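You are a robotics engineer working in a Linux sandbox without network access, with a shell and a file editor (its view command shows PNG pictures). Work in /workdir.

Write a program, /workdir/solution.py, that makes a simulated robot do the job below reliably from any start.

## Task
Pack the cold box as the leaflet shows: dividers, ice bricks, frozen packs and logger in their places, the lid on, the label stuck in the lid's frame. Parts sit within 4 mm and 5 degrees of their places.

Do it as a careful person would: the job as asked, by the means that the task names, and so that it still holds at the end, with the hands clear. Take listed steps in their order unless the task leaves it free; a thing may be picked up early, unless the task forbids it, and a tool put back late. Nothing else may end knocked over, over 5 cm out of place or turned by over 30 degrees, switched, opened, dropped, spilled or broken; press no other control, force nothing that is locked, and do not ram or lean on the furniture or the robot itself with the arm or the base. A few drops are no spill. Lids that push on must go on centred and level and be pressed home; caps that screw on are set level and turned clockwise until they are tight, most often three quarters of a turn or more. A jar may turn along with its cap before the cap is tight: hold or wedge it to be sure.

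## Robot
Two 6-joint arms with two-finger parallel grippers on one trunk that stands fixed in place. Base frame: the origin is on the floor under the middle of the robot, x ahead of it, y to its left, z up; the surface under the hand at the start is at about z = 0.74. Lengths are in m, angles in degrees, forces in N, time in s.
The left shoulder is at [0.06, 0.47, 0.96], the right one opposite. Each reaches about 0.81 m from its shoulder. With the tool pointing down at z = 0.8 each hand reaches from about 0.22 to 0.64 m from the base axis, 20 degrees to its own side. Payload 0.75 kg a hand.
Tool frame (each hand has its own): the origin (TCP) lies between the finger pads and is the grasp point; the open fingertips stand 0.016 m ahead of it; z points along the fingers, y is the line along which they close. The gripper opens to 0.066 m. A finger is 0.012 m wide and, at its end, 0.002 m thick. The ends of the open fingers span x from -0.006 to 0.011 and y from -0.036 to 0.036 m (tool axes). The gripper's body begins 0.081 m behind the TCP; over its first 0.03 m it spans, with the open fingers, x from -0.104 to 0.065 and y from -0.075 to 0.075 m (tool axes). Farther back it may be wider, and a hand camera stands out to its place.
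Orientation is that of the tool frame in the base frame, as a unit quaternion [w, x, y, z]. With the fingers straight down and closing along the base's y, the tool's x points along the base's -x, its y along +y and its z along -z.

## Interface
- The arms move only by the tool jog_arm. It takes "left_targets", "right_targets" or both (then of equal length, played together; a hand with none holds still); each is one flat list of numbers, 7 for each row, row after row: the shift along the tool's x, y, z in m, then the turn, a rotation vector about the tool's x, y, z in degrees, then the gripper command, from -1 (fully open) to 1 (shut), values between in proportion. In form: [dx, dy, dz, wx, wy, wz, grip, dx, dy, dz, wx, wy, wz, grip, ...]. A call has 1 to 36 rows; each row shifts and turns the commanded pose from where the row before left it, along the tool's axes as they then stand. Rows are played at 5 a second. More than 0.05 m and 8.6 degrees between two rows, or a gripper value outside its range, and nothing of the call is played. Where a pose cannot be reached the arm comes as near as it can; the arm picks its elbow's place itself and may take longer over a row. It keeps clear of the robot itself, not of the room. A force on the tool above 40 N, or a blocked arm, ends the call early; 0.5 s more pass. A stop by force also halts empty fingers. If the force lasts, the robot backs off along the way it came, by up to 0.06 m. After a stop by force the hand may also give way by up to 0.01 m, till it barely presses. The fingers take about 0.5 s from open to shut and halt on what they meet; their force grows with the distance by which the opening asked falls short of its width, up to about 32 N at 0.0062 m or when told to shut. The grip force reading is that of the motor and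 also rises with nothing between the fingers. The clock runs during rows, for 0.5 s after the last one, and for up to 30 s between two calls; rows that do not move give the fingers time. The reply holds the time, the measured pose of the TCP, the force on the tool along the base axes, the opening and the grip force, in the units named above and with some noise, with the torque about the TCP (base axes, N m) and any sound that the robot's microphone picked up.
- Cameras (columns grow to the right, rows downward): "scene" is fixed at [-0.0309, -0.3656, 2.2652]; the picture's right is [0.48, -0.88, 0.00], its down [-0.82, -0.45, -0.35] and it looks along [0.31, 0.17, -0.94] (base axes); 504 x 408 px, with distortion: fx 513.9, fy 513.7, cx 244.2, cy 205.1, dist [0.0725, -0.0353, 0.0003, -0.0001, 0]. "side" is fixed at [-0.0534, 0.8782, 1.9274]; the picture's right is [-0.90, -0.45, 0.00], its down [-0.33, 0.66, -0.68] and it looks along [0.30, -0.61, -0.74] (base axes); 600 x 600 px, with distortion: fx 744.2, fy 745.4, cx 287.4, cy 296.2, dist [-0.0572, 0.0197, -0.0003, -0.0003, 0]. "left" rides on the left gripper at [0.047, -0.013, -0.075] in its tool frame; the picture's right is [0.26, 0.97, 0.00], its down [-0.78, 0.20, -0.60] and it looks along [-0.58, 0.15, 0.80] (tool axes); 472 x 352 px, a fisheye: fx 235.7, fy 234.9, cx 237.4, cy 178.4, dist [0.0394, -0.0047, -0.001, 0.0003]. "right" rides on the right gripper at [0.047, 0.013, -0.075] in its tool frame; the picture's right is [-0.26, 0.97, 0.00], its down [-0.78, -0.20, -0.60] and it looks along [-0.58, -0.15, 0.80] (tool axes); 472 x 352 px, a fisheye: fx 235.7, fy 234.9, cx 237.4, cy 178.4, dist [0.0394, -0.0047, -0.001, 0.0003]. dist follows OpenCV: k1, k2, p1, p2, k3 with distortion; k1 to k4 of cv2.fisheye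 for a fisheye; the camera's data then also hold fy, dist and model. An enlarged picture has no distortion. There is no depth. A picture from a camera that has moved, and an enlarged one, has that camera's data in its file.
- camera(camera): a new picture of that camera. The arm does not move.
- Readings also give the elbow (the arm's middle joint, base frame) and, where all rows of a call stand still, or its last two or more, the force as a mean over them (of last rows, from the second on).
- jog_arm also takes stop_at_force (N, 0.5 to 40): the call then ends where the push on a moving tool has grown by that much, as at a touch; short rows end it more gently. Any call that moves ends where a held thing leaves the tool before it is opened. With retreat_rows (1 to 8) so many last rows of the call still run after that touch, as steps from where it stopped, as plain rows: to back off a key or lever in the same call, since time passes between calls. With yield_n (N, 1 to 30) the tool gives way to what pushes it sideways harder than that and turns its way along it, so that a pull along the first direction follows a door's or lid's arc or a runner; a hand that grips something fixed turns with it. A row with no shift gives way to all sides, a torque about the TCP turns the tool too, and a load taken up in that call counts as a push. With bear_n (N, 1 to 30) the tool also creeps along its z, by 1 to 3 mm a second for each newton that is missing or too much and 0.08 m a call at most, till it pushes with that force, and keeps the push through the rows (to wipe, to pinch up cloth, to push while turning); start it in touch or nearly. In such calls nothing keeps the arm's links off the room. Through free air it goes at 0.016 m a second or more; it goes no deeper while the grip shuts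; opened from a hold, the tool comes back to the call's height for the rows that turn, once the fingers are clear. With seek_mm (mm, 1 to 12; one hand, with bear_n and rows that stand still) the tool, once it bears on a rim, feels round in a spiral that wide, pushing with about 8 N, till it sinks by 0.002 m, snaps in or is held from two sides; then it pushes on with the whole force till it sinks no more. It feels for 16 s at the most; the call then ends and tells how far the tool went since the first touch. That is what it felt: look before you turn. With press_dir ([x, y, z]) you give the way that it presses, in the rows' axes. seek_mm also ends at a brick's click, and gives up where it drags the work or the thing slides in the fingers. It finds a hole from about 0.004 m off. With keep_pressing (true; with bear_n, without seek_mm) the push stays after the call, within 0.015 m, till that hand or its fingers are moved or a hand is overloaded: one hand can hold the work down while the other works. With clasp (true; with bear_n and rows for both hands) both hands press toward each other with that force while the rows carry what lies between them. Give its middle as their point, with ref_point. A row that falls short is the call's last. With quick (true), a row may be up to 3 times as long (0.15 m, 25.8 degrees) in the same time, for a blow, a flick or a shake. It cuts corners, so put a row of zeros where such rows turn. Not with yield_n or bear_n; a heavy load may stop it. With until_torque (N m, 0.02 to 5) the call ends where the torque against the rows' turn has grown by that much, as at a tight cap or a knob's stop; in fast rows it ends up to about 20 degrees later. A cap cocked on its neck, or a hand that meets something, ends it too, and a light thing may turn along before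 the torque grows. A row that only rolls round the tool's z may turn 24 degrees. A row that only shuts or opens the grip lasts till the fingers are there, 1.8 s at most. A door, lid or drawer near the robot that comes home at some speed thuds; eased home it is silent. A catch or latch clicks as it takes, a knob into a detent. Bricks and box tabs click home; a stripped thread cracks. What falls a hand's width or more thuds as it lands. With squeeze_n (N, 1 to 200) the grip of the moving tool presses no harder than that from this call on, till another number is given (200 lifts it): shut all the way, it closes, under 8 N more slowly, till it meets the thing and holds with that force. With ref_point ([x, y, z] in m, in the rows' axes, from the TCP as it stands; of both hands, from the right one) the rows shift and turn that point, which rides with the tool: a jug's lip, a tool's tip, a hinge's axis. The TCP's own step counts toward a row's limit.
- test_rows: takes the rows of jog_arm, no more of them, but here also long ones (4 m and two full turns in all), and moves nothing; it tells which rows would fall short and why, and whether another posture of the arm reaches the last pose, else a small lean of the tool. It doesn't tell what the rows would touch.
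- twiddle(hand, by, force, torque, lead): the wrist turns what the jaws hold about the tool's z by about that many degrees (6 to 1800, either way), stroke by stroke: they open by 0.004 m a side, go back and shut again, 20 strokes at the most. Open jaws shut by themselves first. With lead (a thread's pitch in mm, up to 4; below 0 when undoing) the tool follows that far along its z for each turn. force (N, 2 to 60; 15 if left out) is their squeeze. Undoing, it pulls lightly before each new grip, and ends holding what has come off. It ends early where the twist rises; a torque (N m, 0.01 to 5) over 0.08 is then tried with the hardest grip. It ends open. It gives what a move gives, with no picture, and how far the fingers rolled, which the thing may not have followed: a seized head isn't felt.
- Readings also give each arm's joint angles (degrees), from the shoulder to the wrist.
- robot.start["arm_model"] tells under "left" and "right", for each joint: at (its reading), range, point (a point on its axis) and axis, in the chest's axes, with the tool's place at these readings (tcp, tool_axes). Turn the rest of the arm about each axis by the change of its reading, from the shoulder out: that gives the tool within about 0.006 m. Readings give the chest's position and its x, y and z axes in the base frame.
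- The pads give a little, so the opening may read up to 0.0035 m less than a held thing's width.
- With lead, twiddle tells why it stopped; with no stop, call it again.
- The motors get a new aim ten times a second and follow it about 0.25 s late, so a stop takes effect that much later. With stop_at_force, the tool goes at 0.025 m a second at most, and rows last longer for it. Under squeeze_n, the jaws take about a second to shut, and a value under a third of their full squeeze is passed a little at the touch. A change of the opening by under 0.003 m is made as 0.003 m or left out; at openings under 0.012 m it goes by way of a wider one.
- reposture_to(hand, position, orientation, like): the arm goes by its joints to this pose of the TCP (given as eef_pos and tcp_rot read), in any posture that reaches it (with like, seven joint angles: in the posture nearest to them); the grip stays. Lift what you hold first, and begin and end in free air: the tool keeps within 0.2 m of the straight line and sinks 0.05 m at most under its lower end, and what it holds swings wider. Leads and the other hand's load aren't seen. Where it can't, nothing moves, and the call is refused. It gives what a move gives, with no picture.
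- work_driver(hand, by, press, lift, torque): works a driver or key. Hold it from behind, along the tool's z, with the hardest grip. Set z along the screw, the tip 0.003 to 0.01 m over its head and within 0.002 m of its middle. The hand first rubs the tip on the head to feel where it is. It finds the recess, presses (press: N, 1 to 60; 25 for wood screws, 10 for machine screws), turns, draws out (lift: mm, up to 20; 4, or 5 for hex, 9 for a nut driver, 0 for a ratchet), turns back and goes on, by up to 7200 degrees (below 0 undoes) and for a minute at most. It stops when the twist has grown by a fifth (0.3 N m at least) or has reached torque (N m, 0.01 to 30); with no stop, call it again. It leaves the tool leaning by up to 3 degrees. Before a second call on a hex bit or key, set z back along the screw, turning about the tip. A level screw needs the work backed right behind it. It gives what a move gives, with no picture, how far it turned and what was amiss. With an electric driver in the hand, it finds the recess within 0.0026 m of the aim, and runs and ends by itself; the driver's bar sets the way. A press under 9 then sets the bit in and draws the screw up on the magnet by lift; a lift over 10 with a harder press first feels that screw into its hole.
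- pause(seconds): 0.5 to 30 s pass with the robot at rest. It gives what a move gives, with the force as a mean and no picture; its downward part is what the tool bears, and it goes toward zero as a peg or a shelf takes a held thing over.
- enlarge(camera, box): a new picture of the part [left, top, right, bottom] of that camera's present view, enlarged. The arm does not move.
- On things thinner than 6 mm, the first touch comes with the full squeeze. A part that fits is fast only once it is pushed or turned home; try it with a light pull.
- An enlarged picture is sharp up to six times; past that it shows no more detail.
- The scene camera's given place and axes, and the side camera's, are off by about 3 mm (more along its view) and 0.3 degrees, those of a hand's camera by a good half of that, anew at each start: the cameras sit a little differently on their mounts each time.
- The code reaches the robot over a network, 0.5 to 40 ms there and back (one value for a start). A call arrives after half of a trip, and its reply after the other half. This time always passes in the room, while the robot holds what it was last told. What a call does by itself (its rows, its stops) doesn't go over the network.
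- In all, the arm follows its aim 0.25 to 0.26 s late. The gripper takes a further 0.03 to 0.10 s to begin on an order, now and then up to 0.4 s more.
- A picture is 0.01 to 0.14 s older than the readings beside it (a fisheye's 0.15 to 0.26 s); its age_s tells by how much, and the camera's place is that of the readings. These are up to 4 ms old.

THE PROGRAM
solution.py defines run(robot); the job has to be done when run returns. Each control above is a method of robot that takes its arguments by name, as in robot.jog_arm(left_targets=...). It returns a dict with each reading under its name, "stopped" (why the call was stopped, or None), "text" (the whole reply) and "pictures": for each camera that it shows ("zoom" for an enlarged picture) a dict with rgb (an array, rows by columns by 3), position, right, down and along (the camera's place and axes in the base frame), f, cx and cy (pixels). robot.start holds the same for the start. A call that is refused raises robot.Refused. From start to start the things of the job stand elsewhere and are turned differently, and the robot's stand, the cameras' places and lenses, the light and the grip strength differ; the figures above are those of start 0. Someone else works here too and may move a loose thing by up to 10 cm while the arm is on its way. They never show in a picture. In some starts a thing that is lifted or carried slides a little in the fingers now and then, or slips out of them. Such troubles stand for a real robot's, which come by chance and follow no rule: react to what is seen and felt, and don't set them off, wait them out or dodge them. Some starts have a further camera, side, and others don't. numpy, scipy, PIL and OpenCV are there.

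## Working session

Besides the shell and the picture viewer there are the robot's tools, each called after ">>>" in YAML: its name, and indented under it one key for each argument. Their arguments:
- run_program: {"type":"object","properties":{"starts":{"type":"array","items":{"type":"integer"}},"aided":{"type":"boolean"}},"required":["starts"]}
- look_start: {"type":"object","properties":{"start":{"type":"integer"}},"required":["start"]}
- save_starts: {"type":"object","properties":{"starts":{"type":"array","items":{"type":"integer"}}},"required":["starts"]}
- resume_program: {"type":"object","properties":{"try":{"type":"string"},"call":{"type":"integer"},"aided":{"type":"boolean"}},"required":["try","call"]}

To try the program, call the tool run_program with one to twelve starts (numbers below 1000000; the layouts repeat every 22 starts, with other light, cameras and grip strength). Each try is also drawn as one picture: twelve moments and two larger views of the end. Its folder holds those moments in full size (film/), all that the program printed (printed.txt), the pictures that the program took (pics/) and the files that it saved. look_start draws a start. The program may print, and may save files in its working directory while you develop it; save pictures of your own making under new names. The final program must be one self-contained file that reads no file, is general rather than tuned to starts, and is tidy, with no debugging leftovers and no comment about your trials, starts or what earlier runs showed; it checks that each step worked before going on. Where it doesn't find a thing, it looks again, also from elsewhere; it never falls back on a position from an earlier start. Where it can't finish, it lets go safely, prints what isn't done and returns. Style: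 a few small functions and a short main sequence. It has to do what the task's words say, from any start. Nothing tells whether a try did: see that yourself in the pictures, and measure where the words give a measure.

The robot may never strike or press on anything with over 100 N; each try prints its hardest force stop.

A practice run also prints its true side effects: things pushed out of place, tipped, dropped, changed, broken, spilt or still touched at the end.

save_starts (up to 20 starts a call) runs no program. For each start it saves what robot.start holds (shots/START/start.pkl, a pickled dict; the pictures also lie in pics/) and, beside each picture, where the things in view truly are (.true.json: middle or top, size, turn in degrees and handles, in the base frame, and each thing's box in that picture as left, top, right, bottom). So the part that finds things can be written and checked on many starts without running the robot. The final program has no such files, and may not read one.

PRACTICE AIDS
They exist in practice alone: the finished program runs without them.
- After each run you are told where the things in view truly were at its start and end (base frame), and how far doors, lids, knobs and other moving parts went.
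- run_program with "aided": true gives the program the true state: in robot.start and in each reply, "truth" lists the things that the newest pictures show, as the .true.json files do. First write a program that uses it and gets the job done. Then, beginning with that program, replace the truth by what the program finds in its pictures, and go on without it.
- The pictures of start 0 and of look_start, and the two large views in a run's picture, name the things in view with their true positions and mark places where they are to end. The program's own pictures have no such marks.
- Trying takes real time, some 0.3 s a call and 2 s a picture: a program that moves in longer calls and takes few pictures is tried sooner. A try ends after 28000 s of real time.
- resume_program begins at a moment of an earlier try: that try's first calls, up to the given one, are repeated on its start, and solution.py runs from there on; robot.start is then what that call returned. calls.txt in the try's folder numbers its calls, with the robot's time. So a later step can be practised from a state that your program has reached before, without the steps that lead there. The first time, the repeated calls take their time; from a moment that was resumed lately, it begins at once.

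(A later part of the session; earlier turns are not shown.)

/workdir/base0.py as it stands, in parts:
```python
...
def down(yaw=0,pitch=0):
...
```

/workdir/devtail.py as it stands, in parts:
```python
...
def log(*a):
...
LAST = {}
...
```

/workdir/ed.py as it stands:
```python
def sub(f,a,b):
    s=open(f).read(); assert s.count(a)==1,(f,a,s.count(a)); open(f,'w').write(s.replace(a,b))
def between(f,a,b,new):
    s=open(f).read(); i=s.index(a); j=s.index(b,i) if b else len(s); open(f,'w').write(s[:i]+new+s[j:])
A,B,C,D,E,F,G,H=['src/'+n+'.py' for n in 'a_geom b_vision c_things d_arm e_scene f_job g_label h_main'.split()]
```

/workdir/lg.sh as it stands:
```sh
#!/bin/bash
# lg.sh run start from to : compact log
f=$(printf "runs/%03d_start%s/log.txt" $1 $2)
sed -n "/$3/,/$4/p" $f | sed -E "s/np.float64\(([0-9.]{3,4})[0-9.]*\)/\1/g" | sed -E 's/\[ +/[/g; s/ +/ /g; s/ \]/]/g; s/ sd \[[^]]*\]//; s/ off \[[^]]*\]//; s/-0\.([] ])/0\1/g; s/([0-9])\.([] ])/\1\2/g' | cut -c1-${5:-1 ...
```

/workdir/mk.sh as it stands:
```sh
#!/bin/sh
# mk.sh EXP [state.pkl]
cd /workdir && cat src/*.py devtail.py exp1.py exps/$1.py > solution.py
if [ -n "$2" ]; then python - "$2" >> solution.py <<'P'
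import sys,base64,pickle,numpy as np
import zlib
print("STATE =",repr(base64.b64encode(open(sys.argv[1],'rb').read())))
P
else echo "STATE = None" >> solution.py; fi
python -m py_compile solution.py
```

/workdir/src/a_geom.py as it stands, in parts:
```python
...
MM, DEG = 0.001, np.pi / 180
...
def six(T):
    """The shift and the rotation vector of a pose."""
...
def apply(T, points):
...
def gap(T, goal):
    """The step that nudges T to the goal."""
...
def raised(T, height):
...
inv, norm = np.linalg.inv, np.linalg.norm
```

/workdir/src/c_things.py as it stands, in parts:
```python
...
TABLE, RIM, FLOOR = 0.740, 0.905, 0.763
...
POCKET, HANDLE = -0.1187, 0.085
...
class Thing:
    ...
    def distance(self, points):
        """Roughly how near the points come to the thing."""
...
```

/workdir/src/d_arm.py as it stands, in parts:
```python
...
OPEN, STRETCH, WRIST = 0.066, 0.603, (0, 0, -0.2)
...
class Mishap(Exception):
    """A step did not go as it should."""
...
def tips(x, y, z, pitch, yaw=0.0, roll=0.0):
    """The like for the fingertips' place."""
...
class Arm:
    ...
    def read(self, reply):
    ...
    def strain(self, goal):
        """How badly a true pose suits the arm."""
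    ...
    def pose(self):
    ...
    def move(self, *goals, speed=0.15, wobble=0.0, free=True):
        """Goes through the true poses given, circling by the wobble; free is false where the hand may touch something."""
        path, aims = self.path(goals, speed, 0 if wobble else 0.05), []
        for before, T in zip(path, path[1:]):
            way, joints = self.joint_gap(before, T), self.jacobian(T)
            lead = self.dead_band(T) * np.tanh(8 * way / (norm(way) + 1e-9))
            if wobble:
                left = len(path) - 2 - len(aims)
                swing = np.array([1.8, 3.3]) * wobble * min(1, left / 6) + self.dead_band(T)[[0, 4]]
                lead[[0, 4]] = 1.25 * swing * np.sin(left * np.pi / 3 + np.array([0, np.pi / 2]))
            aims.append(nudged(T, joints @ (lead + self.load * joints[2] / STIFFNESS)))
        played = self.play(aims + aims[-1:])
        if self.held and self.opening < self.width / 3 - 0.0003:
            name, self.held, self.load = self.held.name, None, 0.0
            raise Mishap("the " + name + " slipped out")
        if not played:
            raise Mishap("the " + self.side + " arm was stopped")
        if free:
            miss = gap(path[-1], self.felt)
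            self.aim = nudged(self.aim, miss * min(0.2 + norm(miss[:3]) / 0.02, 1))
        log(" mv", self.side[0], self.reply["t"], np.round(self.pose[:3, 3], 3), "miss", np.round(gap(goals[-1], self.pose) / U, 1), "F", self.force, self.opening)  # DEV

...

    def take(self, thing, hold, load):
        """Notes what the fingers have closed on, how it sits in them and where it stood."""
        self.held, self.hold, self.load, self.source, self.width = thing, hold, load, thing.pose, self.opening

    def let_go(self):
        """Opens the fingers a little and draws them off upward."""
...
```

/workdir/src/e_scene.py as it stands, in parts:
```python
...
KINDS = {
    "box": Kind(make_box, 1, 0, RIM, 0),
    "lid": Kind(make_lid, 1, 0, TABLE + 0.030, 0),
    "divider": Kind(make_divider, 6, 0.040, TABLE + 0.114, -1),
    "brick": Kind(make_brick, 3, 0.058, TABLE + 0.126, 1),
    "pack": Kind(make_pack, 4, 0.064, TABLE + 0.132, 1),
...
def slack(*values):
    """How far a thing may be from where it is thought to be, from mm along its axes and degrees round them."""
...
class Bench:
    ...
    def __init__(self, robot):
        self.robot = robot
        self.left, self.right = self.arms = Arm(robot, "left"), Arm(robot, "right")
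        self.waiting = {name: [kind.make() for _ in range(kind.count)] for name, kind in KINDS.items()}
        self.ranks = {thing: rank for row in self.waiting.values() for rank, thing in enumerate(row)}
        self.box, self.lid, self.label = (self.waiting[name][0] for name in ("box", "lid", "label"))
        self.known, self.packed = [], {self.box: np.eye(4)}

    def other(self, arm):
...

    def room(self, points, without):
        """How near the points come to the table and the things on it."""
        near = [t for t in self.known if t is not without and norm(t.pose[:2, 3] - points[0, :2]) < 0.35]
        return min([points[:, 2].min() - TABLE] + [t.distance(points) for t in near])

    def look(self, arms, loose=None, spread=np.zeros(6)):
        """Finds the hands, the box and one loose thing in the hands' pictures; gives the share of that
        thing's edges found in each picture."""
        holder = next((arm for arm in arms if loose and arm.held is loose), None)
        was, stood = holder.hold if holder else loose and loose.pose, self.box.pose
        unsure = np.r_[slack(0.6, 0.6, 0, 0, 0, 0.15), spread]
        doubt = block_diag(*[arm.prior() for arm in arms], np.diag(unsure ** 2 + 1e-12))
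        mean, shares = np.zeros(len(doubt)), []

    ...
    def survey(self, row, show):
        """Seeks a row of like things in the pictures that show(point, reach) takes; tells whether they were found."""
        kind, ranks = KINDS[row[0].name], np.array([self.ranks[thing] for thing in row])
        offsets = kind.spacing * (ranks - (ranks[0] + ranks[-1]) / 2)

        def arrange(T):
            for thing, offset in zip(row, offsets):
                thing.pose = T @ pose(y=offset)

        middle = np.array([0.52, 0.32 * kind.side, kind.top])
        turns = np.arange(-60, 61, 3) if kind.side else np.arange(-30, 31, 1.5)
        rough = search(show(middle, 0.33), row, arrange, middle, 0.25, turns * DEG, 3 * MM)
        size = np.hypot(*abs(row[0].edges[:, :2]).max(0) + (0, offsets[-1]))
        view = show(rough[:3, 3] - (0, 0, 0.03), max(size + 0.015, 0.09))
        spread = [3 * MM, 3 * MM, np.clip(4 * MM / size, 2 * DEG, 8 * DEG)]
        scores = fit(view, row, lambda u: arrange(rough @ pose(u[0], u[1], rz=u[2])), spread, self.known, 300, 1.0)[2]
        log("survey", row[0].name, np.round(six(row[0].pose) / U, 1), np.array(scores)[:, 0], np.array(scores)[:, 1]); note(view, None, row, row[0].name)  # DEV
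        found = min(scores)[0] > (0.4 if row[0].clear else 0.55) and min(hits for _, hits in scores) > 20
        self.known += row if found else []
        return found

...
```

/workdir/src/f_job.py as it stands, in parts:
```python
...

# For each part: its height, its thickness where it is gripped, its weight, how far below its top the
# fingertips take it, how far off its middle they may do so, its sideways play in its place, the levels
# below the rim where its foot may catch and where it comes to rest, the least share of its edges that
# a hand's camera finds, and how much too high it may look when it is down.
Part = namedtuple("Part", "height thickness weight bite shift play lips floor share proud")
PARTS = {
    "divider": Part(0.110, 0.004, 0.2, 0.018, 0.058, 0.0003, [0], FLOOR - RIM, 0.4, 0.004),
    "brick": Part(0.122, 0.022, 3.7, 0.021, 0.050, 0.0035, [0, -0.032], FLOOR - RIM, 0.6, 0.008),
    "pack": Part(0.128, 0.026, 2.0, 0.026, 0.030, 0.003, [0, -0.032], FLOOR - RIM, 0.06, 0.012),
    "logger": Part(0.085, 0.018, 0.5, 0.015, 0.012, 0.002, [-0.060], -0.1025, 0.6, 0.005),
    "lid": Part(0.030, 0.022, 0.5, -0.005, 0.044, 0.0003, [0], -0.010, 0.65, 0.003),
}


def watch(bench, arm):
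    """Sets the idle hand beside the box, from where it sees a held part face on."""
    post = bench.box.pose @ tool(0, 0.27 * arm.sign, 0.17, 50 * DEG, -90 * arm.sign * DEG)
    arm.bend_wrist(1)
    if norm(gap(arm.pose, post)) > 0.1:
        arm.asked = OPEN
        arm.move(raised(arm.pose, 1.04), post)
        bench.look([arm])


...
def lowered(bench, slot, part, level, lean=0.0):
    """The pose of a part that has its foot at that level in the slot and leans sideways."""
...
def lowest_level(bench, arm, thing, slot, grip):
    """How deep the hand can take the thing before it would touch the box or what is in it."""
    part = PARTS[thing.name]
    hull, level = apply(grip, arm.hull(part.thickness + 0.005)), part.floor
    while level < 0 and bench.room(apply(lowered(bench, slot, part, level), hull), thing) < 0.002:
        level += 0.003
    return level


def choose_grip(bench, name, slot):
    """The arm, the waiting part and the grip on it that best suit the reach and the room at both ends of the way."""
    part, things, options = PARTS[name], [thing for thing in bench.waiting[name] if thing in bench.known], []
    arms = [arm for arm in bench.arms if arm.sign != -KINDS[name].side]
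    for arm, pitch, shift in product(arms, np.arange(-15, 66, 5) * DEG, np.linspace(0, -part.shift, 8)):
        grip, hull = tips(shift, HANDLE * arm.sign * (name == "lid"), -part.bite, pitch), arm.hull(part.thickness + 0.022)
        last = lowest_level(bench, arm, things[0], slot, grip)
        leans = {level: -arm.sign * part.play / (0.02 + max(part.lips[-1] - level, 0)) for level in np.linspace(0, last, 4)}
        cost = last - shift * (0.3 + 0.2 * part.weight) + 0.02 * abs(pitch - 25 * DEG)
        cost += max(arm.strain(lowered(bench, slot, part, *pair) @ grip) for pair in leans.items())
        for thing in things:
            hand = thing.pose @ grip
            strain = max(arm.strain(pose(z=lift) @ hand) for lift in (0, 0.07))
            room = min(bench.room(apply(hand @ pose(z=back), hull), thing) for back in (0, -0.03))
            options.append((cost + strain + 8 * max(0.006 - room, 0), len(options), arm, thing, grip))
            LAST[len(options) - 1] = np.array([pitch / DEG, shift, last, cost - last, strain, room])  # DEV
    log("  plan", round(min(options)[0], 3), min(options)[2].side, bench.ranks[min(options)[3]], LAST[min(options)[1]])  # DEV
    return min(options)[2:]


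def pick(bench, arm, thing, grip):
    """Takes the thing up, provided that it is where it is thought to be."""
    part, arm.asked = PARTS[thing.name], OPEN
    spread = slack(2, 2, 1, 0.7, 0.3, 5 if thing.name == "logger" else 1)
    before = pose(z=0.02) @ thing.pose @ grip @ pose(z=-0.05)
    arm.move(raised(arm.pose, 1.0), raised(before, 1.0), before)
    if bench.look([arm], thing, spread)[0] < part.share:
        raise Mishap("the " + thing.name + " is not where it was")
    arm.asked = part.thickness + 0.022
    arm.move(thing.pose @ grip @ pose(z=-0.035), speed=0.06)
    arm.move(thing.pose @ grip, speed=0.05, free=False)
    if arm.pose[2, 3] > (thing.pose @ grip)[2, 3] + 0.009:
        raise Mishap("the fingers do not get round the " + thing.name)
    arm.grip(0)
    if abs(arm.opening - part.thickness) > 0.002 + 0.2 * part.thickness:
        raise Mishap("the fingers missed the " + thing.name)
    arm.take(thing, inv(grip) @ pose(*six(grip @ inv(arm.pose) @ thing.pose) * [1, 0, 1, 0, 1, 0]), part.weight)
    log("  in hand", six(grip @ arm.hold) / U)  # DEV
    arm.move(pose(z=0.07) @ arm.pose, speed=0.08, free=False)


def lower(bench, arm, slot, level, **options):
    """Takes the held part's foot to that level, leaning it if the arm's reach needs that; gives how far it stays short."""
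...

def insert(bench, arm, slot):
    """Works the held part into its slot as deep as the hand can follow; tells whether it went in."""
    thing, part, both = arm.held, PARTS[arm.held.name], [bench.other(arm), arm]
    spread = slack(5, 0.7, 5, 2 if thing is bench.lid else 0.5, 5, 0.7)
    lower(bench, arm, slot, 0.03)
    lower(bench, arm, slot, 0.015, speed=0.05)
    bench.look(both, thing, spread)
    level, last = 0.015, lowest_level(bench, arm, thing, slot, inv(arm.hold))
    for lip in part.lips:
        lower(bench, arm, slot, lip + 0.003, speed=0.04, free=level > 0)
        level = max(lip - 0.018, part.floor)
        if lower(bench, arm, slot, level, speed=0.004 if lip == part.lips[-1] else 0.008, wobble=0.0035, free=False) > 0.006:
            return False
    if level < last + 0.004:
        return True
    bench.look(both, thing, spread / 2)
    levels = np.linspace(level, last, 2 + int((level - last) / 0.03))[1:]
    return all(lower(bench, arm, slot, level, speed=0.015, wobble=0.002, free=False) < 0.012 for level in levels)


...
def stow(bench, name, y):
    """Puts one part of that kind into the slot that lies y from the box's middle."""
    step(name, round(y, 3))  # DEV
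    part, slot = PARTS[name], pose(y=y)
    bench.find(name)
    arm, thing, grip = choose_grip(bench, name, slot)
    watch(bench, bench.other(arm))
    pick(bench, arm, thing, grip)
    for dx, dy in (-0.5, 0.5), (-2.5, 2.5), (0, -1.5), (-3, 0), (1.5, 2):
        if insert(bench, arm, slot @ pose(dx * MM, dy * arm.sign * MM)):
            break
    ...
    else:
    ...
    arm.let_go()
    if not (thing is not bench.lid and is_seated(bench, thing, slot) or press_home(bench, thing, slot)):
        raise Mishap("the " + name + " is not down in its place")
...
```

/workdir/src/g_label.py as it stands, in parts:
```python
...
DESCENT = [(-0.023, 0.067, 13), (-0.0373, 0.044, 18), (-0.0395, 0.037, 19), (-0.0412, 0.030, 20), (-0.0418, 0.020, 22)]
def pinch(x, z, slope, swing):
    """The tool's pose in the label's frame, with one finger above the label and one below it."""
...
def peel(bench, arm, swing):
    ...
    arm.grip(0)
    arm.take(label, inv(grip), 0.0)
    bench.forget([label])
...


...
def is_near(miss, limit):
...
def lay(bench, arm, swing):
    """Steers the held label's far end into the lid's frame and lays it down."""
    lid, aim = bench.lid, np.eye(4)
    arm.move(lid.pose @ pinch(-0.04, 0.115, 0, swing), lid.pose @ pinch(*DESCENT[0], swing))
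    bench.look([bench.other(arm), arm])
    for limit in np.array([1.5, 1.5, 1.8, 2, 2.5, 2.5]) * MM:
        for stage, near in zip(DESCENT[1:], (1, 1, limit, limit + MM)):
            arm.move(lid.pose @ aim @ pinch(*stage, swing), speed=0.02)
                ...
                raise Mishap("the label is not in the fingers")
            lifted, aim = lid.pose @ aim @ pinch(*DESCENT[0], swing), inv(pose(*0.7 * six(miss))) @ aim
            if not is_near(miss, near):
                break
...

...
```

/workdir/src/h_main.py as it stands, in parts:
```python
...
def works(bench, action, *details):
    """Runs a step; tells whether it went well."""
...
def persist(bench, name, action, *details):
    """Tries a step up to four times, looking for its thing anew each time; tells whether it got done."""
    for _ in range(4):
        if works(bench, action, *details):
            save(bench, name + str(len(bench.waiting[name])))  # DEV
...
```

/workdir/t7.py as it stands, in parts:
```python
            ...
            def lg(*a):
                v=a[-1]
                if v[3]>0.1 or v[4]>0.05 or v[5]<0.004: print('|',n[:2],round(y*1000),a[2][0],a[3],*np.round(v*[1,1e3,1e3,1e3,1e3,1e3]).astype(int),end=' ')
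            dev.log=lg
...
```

```bash
cd /workdir && for s in 19 15; do echo $s; ./lg.sh 25 $s '## label' 'XXX' 200 | grep -B1 "sight" | grep -v "^--" | sed -E 's/\] \[[0-9 .]*\] .*/]/; s/ F .*//; s/mv r [0-9.]* \[[^]]*\]//' | paste - - ; done; grep -A1 "grip r" runs/025_start6/log.txt | grep -B1 -A1 "slipped" | head; grep -h "grip r 0.00[01]\|grip r 0.0 " runs/025_start*/log.txt | tr '\n' ';'
```

```text
19
  miss [3.2 -1.9 -6.5 -1.2 -0.4 -0.1]	 sight [3.8 -6.4 -0.4]
  miss [0.4 -0.9 -1.3 -0.2 0 -0.2]	 sight [-4 -1.5 0]
  miss [-1 0.1 -0.1 -0.1 -0.1 -0.1]	 sight [-2.5 3.5 0]
  miss [-0.1 0.1 0.6 0 -0.2 0.1]	 sight [-2 0.2 0]
  miss [-0.2 0.6 0 0.1 -0.3 0]	 sight [1 0.5 0]
  miss [0.5 0 1.2 0.3 -0.1 -0.3]	 sight [1.5 -2.1 -0.5]
  miss [-0.8 0.5 -1.4 -0.2 -0.1 0.1]	 sight [-1.6 -1 0.6]
  miss [-0.5 1.6 -0.2 0.2 0.2 0.1]	 sight [0 3.7 0]
  miss [-0.6 -0.6 -2 -0.3 -0.1 0.1]	 sight [1 -2.8 0]
  miss [0.4 0.1 0.9 0.2 0.2 -0.1]	 sight [-1 0.5 0]
  miss [0.7 -0.1 -1 -0.1 -0.1 0.1]	 sight [2 -1.7 0]
  miss [-0.1 0.1 0.2 -0.1 -0.4 0]	 sight [0 1.5 0]
  miss [-1.6 1.2 1.8 0.3 0.1 0]	 sight [-0.5 1.2 0]
 loc l [-1.6 0.8 -2.1 0.2 0.4 -0.2] # 140	 sight [0 0 0]
15
  miss [2.7 -1.3 -3.6 -0.6 -0.3 -0.2]	 sight [0.9 -3.2 -1.8]
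  miss [2.4 -1 -2.5 -0.5 -0.5 -0.2]	 sight [0.4 -0.8 -0.6]
  miss [1.7 -0.2 -0.4 -0.1 -0.4 -0.2]	 sight [-1 0.2 0]
  miss [-1.9 1.5 0.5 0.1 -0.1 0.2]	 sight [-2.5 2.7 0]
  miss [0.9 -1.3 -4.4 -0.5 0.4 -0.1]	 sight [1 -2.8 0]
  miss [1.1 -1.4 0.9 0.2 0 0]	 sight [-1 -0.3 0]
  miss [0.6 -0.1 2.3 0.4 -0.1 0]	 sight [0 1 0]
  miss [-1.9 1.7 1.5 0.3 0.1 0.2]	 sight [-1 2 0]
 loc l [-0.6 0.5 -1.6 0.2 0.1 -0.2] # 133	 sight [-0.5 0 0]
 grip r 0.0015 22.0
EVENT the label slipped out
--
 grip r 0.0 26.0; grip r 0.0 29.8; grip r 0.0018 20.3; grip r 0.0 32.4; grip r 0.0001 28.0; grip r 0.0002 26.1; grip r 0.0015 22.0;
```

```bash
cd /workdir && python - <<'E'
from ed import *
sub(D,'self.opening < self.width / 3 - 0.0003:','self.opening < self.width / 3:')
sub(D,'def take(self, thing, hold, load):','def take(self, thing, hold, load=0.0, width=0.0):')
sub(D,'thing, hold, load, thing.pose, self.opening','thing, hold, load, thing.pose, width')
sub(G,'arm.take(label, inv(grip), 0.0)','arm.take(label, inv(grip))')
between(E,'    def room','    def look','''    def room(self, points, without):
        """How near the points come to each of the things round them."""
        near = [t for t in self.known if t is not without and norm(t.pose[:2, 3] - points[0, :2]) < 0.35]
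        return {thing: thing.distance(points) for thing in near}

''')
sub(E,'self.known, self.packed = [], {self.box: np.eye(4)}','self.known, self.packed, self.tried = [], {self.box: np.eye(4)}, []')
sub(E,'0.32 * kind.side','0.38 * kind.side')
sub(E,'(0.4 if row[0].clear else 0.55) and min(hits for _, hits in scores) > 20','(0.35 if row[0].clear else 0.55) and min(hits for _, hits in scores) > 40')
sub(F,'bench.room(apply(lowered(bench, slot, part, level), hull), thing) < 0.002','min(bench.room(apply(lowered(bench, slot, part, level), hull), thing).values()) < 0.002')
between(F,'def choose_grip','    arm.grip(0)','''def way_in(thing, grip):
    """The hand's poses on its way to a grip: where it looks, where its fingers come round the thing, and the grip."""
    way = grip[:3, 2] if KINDS[thing.name].count > 1 else np.array([0, 0, -0.85])
    return [thing.pose @ pose(z=up) @ pose(*-back * way) @ grip for back, up in ((0.05, 0.02), (0.035, 0), (0, 0))]


def picking_cost(bench, arm, thing, grip):
    """How badly a grip suits the arm and the room where the thing stands; one that has failed costs more."""
    way, hull = way_in(thing, grip), arm.hull(PARTS[thing.name].thickness + 0.022)
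    room = bench.room(np.concatenate([apply(hand, hull) for hand in way]), thing)
    gaps = [distance - 0.005 * other.clear for other, distance in room.items()]
    LAST["room"] = min(gaps, default=1)  # DEV
    return (np.interp(gaps, (-0.03, 0, 0.003, 0.012), (0.8, 0.2, 0.03, 0)).sum()
            + max(arm.strain(pose(z=lift) @ way[-1]) for lift in (0, 0.07))
            + 0.05 * sum(norm(apply(way[-1] - hand, WRIST)) < 0.025 for hand in bench.tried))


def choose_grip(bench, name, slot):
    """The arm, the waiting part and the grip on it that best suit the reach and the room at both ends of the way."""
    part, things, options = PARTS[name], [thing for thing in bench.waiting[name] if thing in bench.known], []
    arms = [arm for arm in bench.arms if arm.sign != -KINDS[name].side]
    for arm, pitch, shift in product(arms, np.arange(-15, 66, 5) * DEG, np.arange(-7, 4) * part.shift / 7):
        grip = tips(shift, HANDLE * arm.sign * (name == "lid"), -part.bite, pitch)
        last = lowest_level(bench, arm, things[0], slot, grip)
        leans = {level: -arm.sign * part.play / (0.02 + max(part.lips[-1] - level, 0)) for level in np.linspace(0, last, 4)}
        cost = last + abs(shift) * (0.3 + 0.2 * part.weight) + 0.02 * abs(pitch - 25 * DEG)
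        cost += max(arm.strain(lowered(bench, slot, part, *pair) @ grip) for pair in leans.items())
        for thing in things:
            if not options or cost < min(options)[0]:
                options.append((cost + picking_cost(bench, arm, thing, grip), len(options), arm, thing, grip))
                LAST[len(options) - 1] = np.array([pitch / DEG, shift, last, cost - last, options[-1][0] - cost, LAST["room"]])  # DEV
    log("  plan", round(min(options)[0], 3), min(options)[2].side, bench.ranks[min(options)[3]], LAST[min(options)[1]])  # DEV
    return min(options)[2:]


def pick(bench, arm, thing, grip):
    """Takes the thing up, provided that it is where it is thought to be."""
    part, arm.asked = PARTS[thing.name], OPEN
    spread = slack(2, 2, 1, 0.7, 0.3, 5 if thing.name == "logger" else 1)
    before = way_in(thing, grip)[0]
    bench.tried.append(thing.pose @ grip)
    arm.move(raised(arm.pose, 1.0), raised(before, 1.0), before)
    if bench.look([arm], thing, spread)[0] < part.share:
        raise Mishap("the " + thing.name + " is not where it was")
    _, near, hand = way_in(thing, grip)
    arm.asked = part.thickness + 0.022
    arm.move(near, speed=0.06)
    arm.move(hand, speed=0.05, free=False)
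    if arm.pose[2, 3] > hand[2, 3] + 0.009:
        raise Mishap("the fingers do not get round the " + thing.name)
''')
sub(H,'''    for _ in range(4):
        if works(bench, action''','''    bench.tried = []
    for _ in range(5):
        if works(bench, action''')
sub(H,'up to four times','up to five times')
sub(G,'''    lid, aim = bench.lid, np.eye(4)''','''    lid, aim, gain = bench.lid, np.eye(4), 0.7''')
sub(G,'np.array([1.5, 1.5, 1.8, 2, 2.5, 2.5]) * MM','np.linspace(2 * MM, 2.8 * MM, 6)')
sub(G,'limit + MM','limit + 0.6 * MM')
sub(G,'''            lifted, aim = lid.pose @ aim @ pinch(*DESCENT[0], swing), inv(pose(*0.7 * six(miss))) @ aim
''','''            lifted = lid.pose @ aim @ pinch(*DESCENT[0], swing)
            aim, gain = inv(pose(*gain * six(miss))) @ aim, 0.35 if is_near(miss, 8 * MM) else 0.7
''')
E
sed -i 's/if v\[3\]>0.1 or v\[4\]>0.05 or v\[5\]<0.004/if v[3]>0.06 or v[4]>0.06 or v[5]<0.0025/' t7.py; export OMP_NUM_THREADS=1 OPENBLAS_NUM_THREADS=1; (python t7.py 0 1 2 3 4 5 6 7 8 9 10 > /tmp/a.txt & python t7.py 11 12 13 14 15 16 17 18 19 20 21 > /tmp/b.txt; wait); cat /tmp/a.txt /tmp/b.txt
```

```text
start 0 | di 109 r 5 55 -58 -91 51 98 10 | di 71 r 4 40 -17 -121 30 69 6 | br -88 l 1 45 -21 -121 81 60 4 35
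start 1 | di 109 r 5 55 -58 -91 50 94 10 36
start 2 | br -88 l 1 45 0 -121 133 57 5 35
start 3 34
start 4 | br -88 l 0 45 -36 -115 64 42 4 | li 0 r 0 35 0 -10 3 69 6 35
start 5 | di 109 r 5 55 -58 -91 50 97 9 | br -88 l 0 50 0 -112 68 104 3 | lo -119 r 0 10 0 -78 5 67 4 36
start 6 35
start 7 33
start 8 33
start 9 | br -88 l 0 45 -7 -127 113 28 7 33
start 10 32
start 11 32
start 12 | di 109 r 5 55 -58 -91 50 66 10 | br -88 l 0 45 -29 -118 69 41 7 36
start 13 | br -88 l 2 35 -50 -112 153 2 12 35
start 14 34
start 15 | br -88 l 2 40 -50 -112 90 21 6 36
start 16 | br -88 l 0 45 -36 -115 64 12 9 34
start 17 | di 109 r 5 55 -58 -91 50 93 10 | br -88 l 2 40 -50 -112 90 11 9 37
start 18 | br -88 l 0 45 -29 -118 69 21 7 33
start 19 | di -73 r 5 -5 0 -142 23 225 -1 36
start 20 32
start 21 | br -88 l 0 40 -36 -118 115 58 3 32
```

```bash
cd /workdir && cat > et2.py <<'E'
import re,sys,glob,collections,numpy as np
np.set_printoptions(precision=1,suppress=True,linewidth=200)
D=collections.defaultdict(list)
for r in sys.argv[1:]:
  for f in glob.glob(f'runs/{int(r):03d}_start*/log.txt'):
    for blk in open(f).read().split('## ')[1:]:
        n=blk.split('\n')[0] if blk[:4] in ('pack','bric') else blk.split()[0]
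        e=[np.array(x.split(),float) for x in re.findall(r'est-true \[([^]]*)\]',blk)]
        if len(e)>1: D[n].append(e[1])
for k,v in sorted(D.items()): v=np.array(v); print(k,len(v),v.mean(0),v.std(0),v.min(0),v.max(0))
E
python et2.py 22 24 25
```

```text
brick -0.088 13 [-0.2  1.5  1. ] [0.8 0.8 1.4] [-1.2 -0.4 -2.7] [1.7 2.8 4.4]
brick 0.018 13 [-1.1  0.9 -0. ] [0.6 1.2 0.5] [-2.3 -0.9 -0.9] [0.4 3.6 0.9]
brick 0.124 13 [-0.7  0.1  0.5] [0.4 1.  1.1] [-1.4 -1.4 -1.1] [0.3 2.1 2.5]
divider 84 [-0.1  1.1  1.2] [0.9 0.7 0.7] [-2.7 -1.1 -1.2] [1.6 2.1 3.2]
label 13 [-2.8 -0.9  0.3] [1.  1.8 0.3] [-4.6 -3.9 -0.3] [-1.6  2.1  1.2]
lid 13 [-0.6  0.9  1.3] [0.6 1.4 0.5] [-1.4 -2.1  0.7] [0.6 2.6 2.4]
logger 13 [-0.4  0.5  1.3] [0.4 0.4 0.8] [-1.  -0.5  0.1] [0.1 1.  3.3]
pack -0.016 13 [-2.1 -1.7 -0.3] [1.2 0.6 1.1] [-4.2 -2.3 -2.1] [-0.1 -0.7  2.3]
pack -0.054 14 [-2.7 -2.1  0.1] [0.9 1.1 1.1] [-3.7 -4.1 -1.2] [-0.3  0.5  3.4]
pack 0.052 13 [-2.2 -0.6 -1.8] [0.8 0.6 0.4] [-3.3 -1.7 -2.4] [-0.7  0.2 -1.2]
pack 0.09 13 [-2.1 -0.5 -2.1] [0.5 0.7 0.6] [-2.8 -1.6 -3.4] [-1.1  1.3 -0.8]
```

```bash
cd /workdir && python - <<'E'
from ed import *
between(F,'# For each part','def watch','''# For each part: its height, its thickness where it is gripped, its weight, how far below its top the
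# fingertips take it, how far off its middle they may do so, its sideways play in its place, how far to
# the side its lowest edge lies, the levels below the rim where that may catch and where it comes to rest,
# the least share of its edges that a hand's camera finds, and how much too high it may look when it is down.
Part = namedtuple("Part", "height thickness weight bite shift play seam lips floor share proud")
PARTS = {
    "divider": Part(0.110, 0.004, 0.2, 0.018, 0.058, 0.0003, 0, [0], FLOOR - RIM, 0.4, 0.004),
    "brick": Part(0.122, 0.022, 3.7, 0.021, 0.050, 0.0035, 0, [0, -0.032], FLOOR - RIM, 0.6, 0.008),
    "pack": Part(0.128, 0.026, 2.0, 0.026, 0.030, 0.003, 0.007, [0, -0.032], FLOOR - RIM, 0.06, 0.012),
    "logger": Part(0.085, 0.018, 0.5, 0.015, 0.012, 0.002, 0, [-0.060], -0.1025, 0.6, 0.005),
    "lid": Part(0.030, 0.022, 0.5, -0.005, 0.044, 0.0003, 0, [0], -0.010, 0.65, 0.003),
}


''')
between(F,'def insert','def dab','''def look_at_load(bench, arm, scales):
    """Finds with both hands' cameras how the held part sits in the fingers, seeking wider if it has slid."""
    thing = arm.held
    for k in scales:
        spread = slack(5 * k, 0.7, 5 * k, 2 if thing is bench.lid else 0.5, 5 * k, 0.7)
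        if bench.look([bench.other(arm), arm], thing, spread)[0] > (0.48 if thing.clear else 0.7):
            break
        if len(scales) > 1: log("EVENT wider look")  # DEV


def insert(bench, arm, slot):
    """Works the held part into its slot as deep as the hand can follow; tells whether it went in."""
    part = PARTS[arm.held.name]
    lower(bench, arm, slot, 0.03)
    lower(bench, arm, slot, 0.015, speed=0.05)
    look_at_load(bench, arm, (1, 2, 3))
    level, last = 0.015, lowest_level(bench, arm, arm.held, slot, inv(arm.hold))
    for lip in part.lips:
        lower(bench, arm, slot @ pose(y=-part.seam * (lip < 0)), lip + 0.003, speed=0.04, free=level > 0)
        level = max(lip - 0.018, part.floor)
        if lower(bench, arm, slot, level, speed=0.004 if lip == part.lips[-1] else 0.008, wobble=0.0035, free=False) > 0.006:
            return False
    if level < last + 0.004:
        return True
    look_at_load(bench, arm, [0.5])
    levels = np.linspace(level, last, 2 + int((level - last) / 0.03))[1:]
    return all(lower(bench, arm, slot, level, speed=0.015, wobble=0.002, free=False) < 0.012 for level in levels)


def put_in(bench, arm, slot):
    """Inserts the held part, aiming a little differently each time that it catches, and lets it go."""
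    name = arm.held.name
    across = arm.sign * (MM + PARTS[name].play / 3)
    aims = [slot @ pose(x * MM, y * across) for x, y in ((-0.5, 0.3), (-2.5, 2), (0, -1.5), (-3, 0), (1.5, 2), (0, -3))]
    try:
        if not any(insert(bench, arm, aim) or log("RETRY") for aim in aims):
            raise Mishap("the " + name + " does not go in")
    except Mishap:
        slipped_in = not arm.held and norm(gap(arm.pose @ arm.hold, bench.box.pose @ slot)[:2]) < 0.02
        if not slipped_in:
            raise
    arm.let_go()


''')
between(F,'    for dx, dy in (-0.5','    if not (thing is not','''    put_in(bench, arm, slot)
    log("  in hand", six(grip @ arm.hold) / U)  # DEV
''')
sub(F,'[1, 0, 1, 0, 1, 0]), part.weight)','[1, 0, 1, 0, 1, 0]), part.weight, part.thickness)')
E
./mk.sh all2; python und.py
```

```text
unused {'time', 'hpic', 'run'}
```

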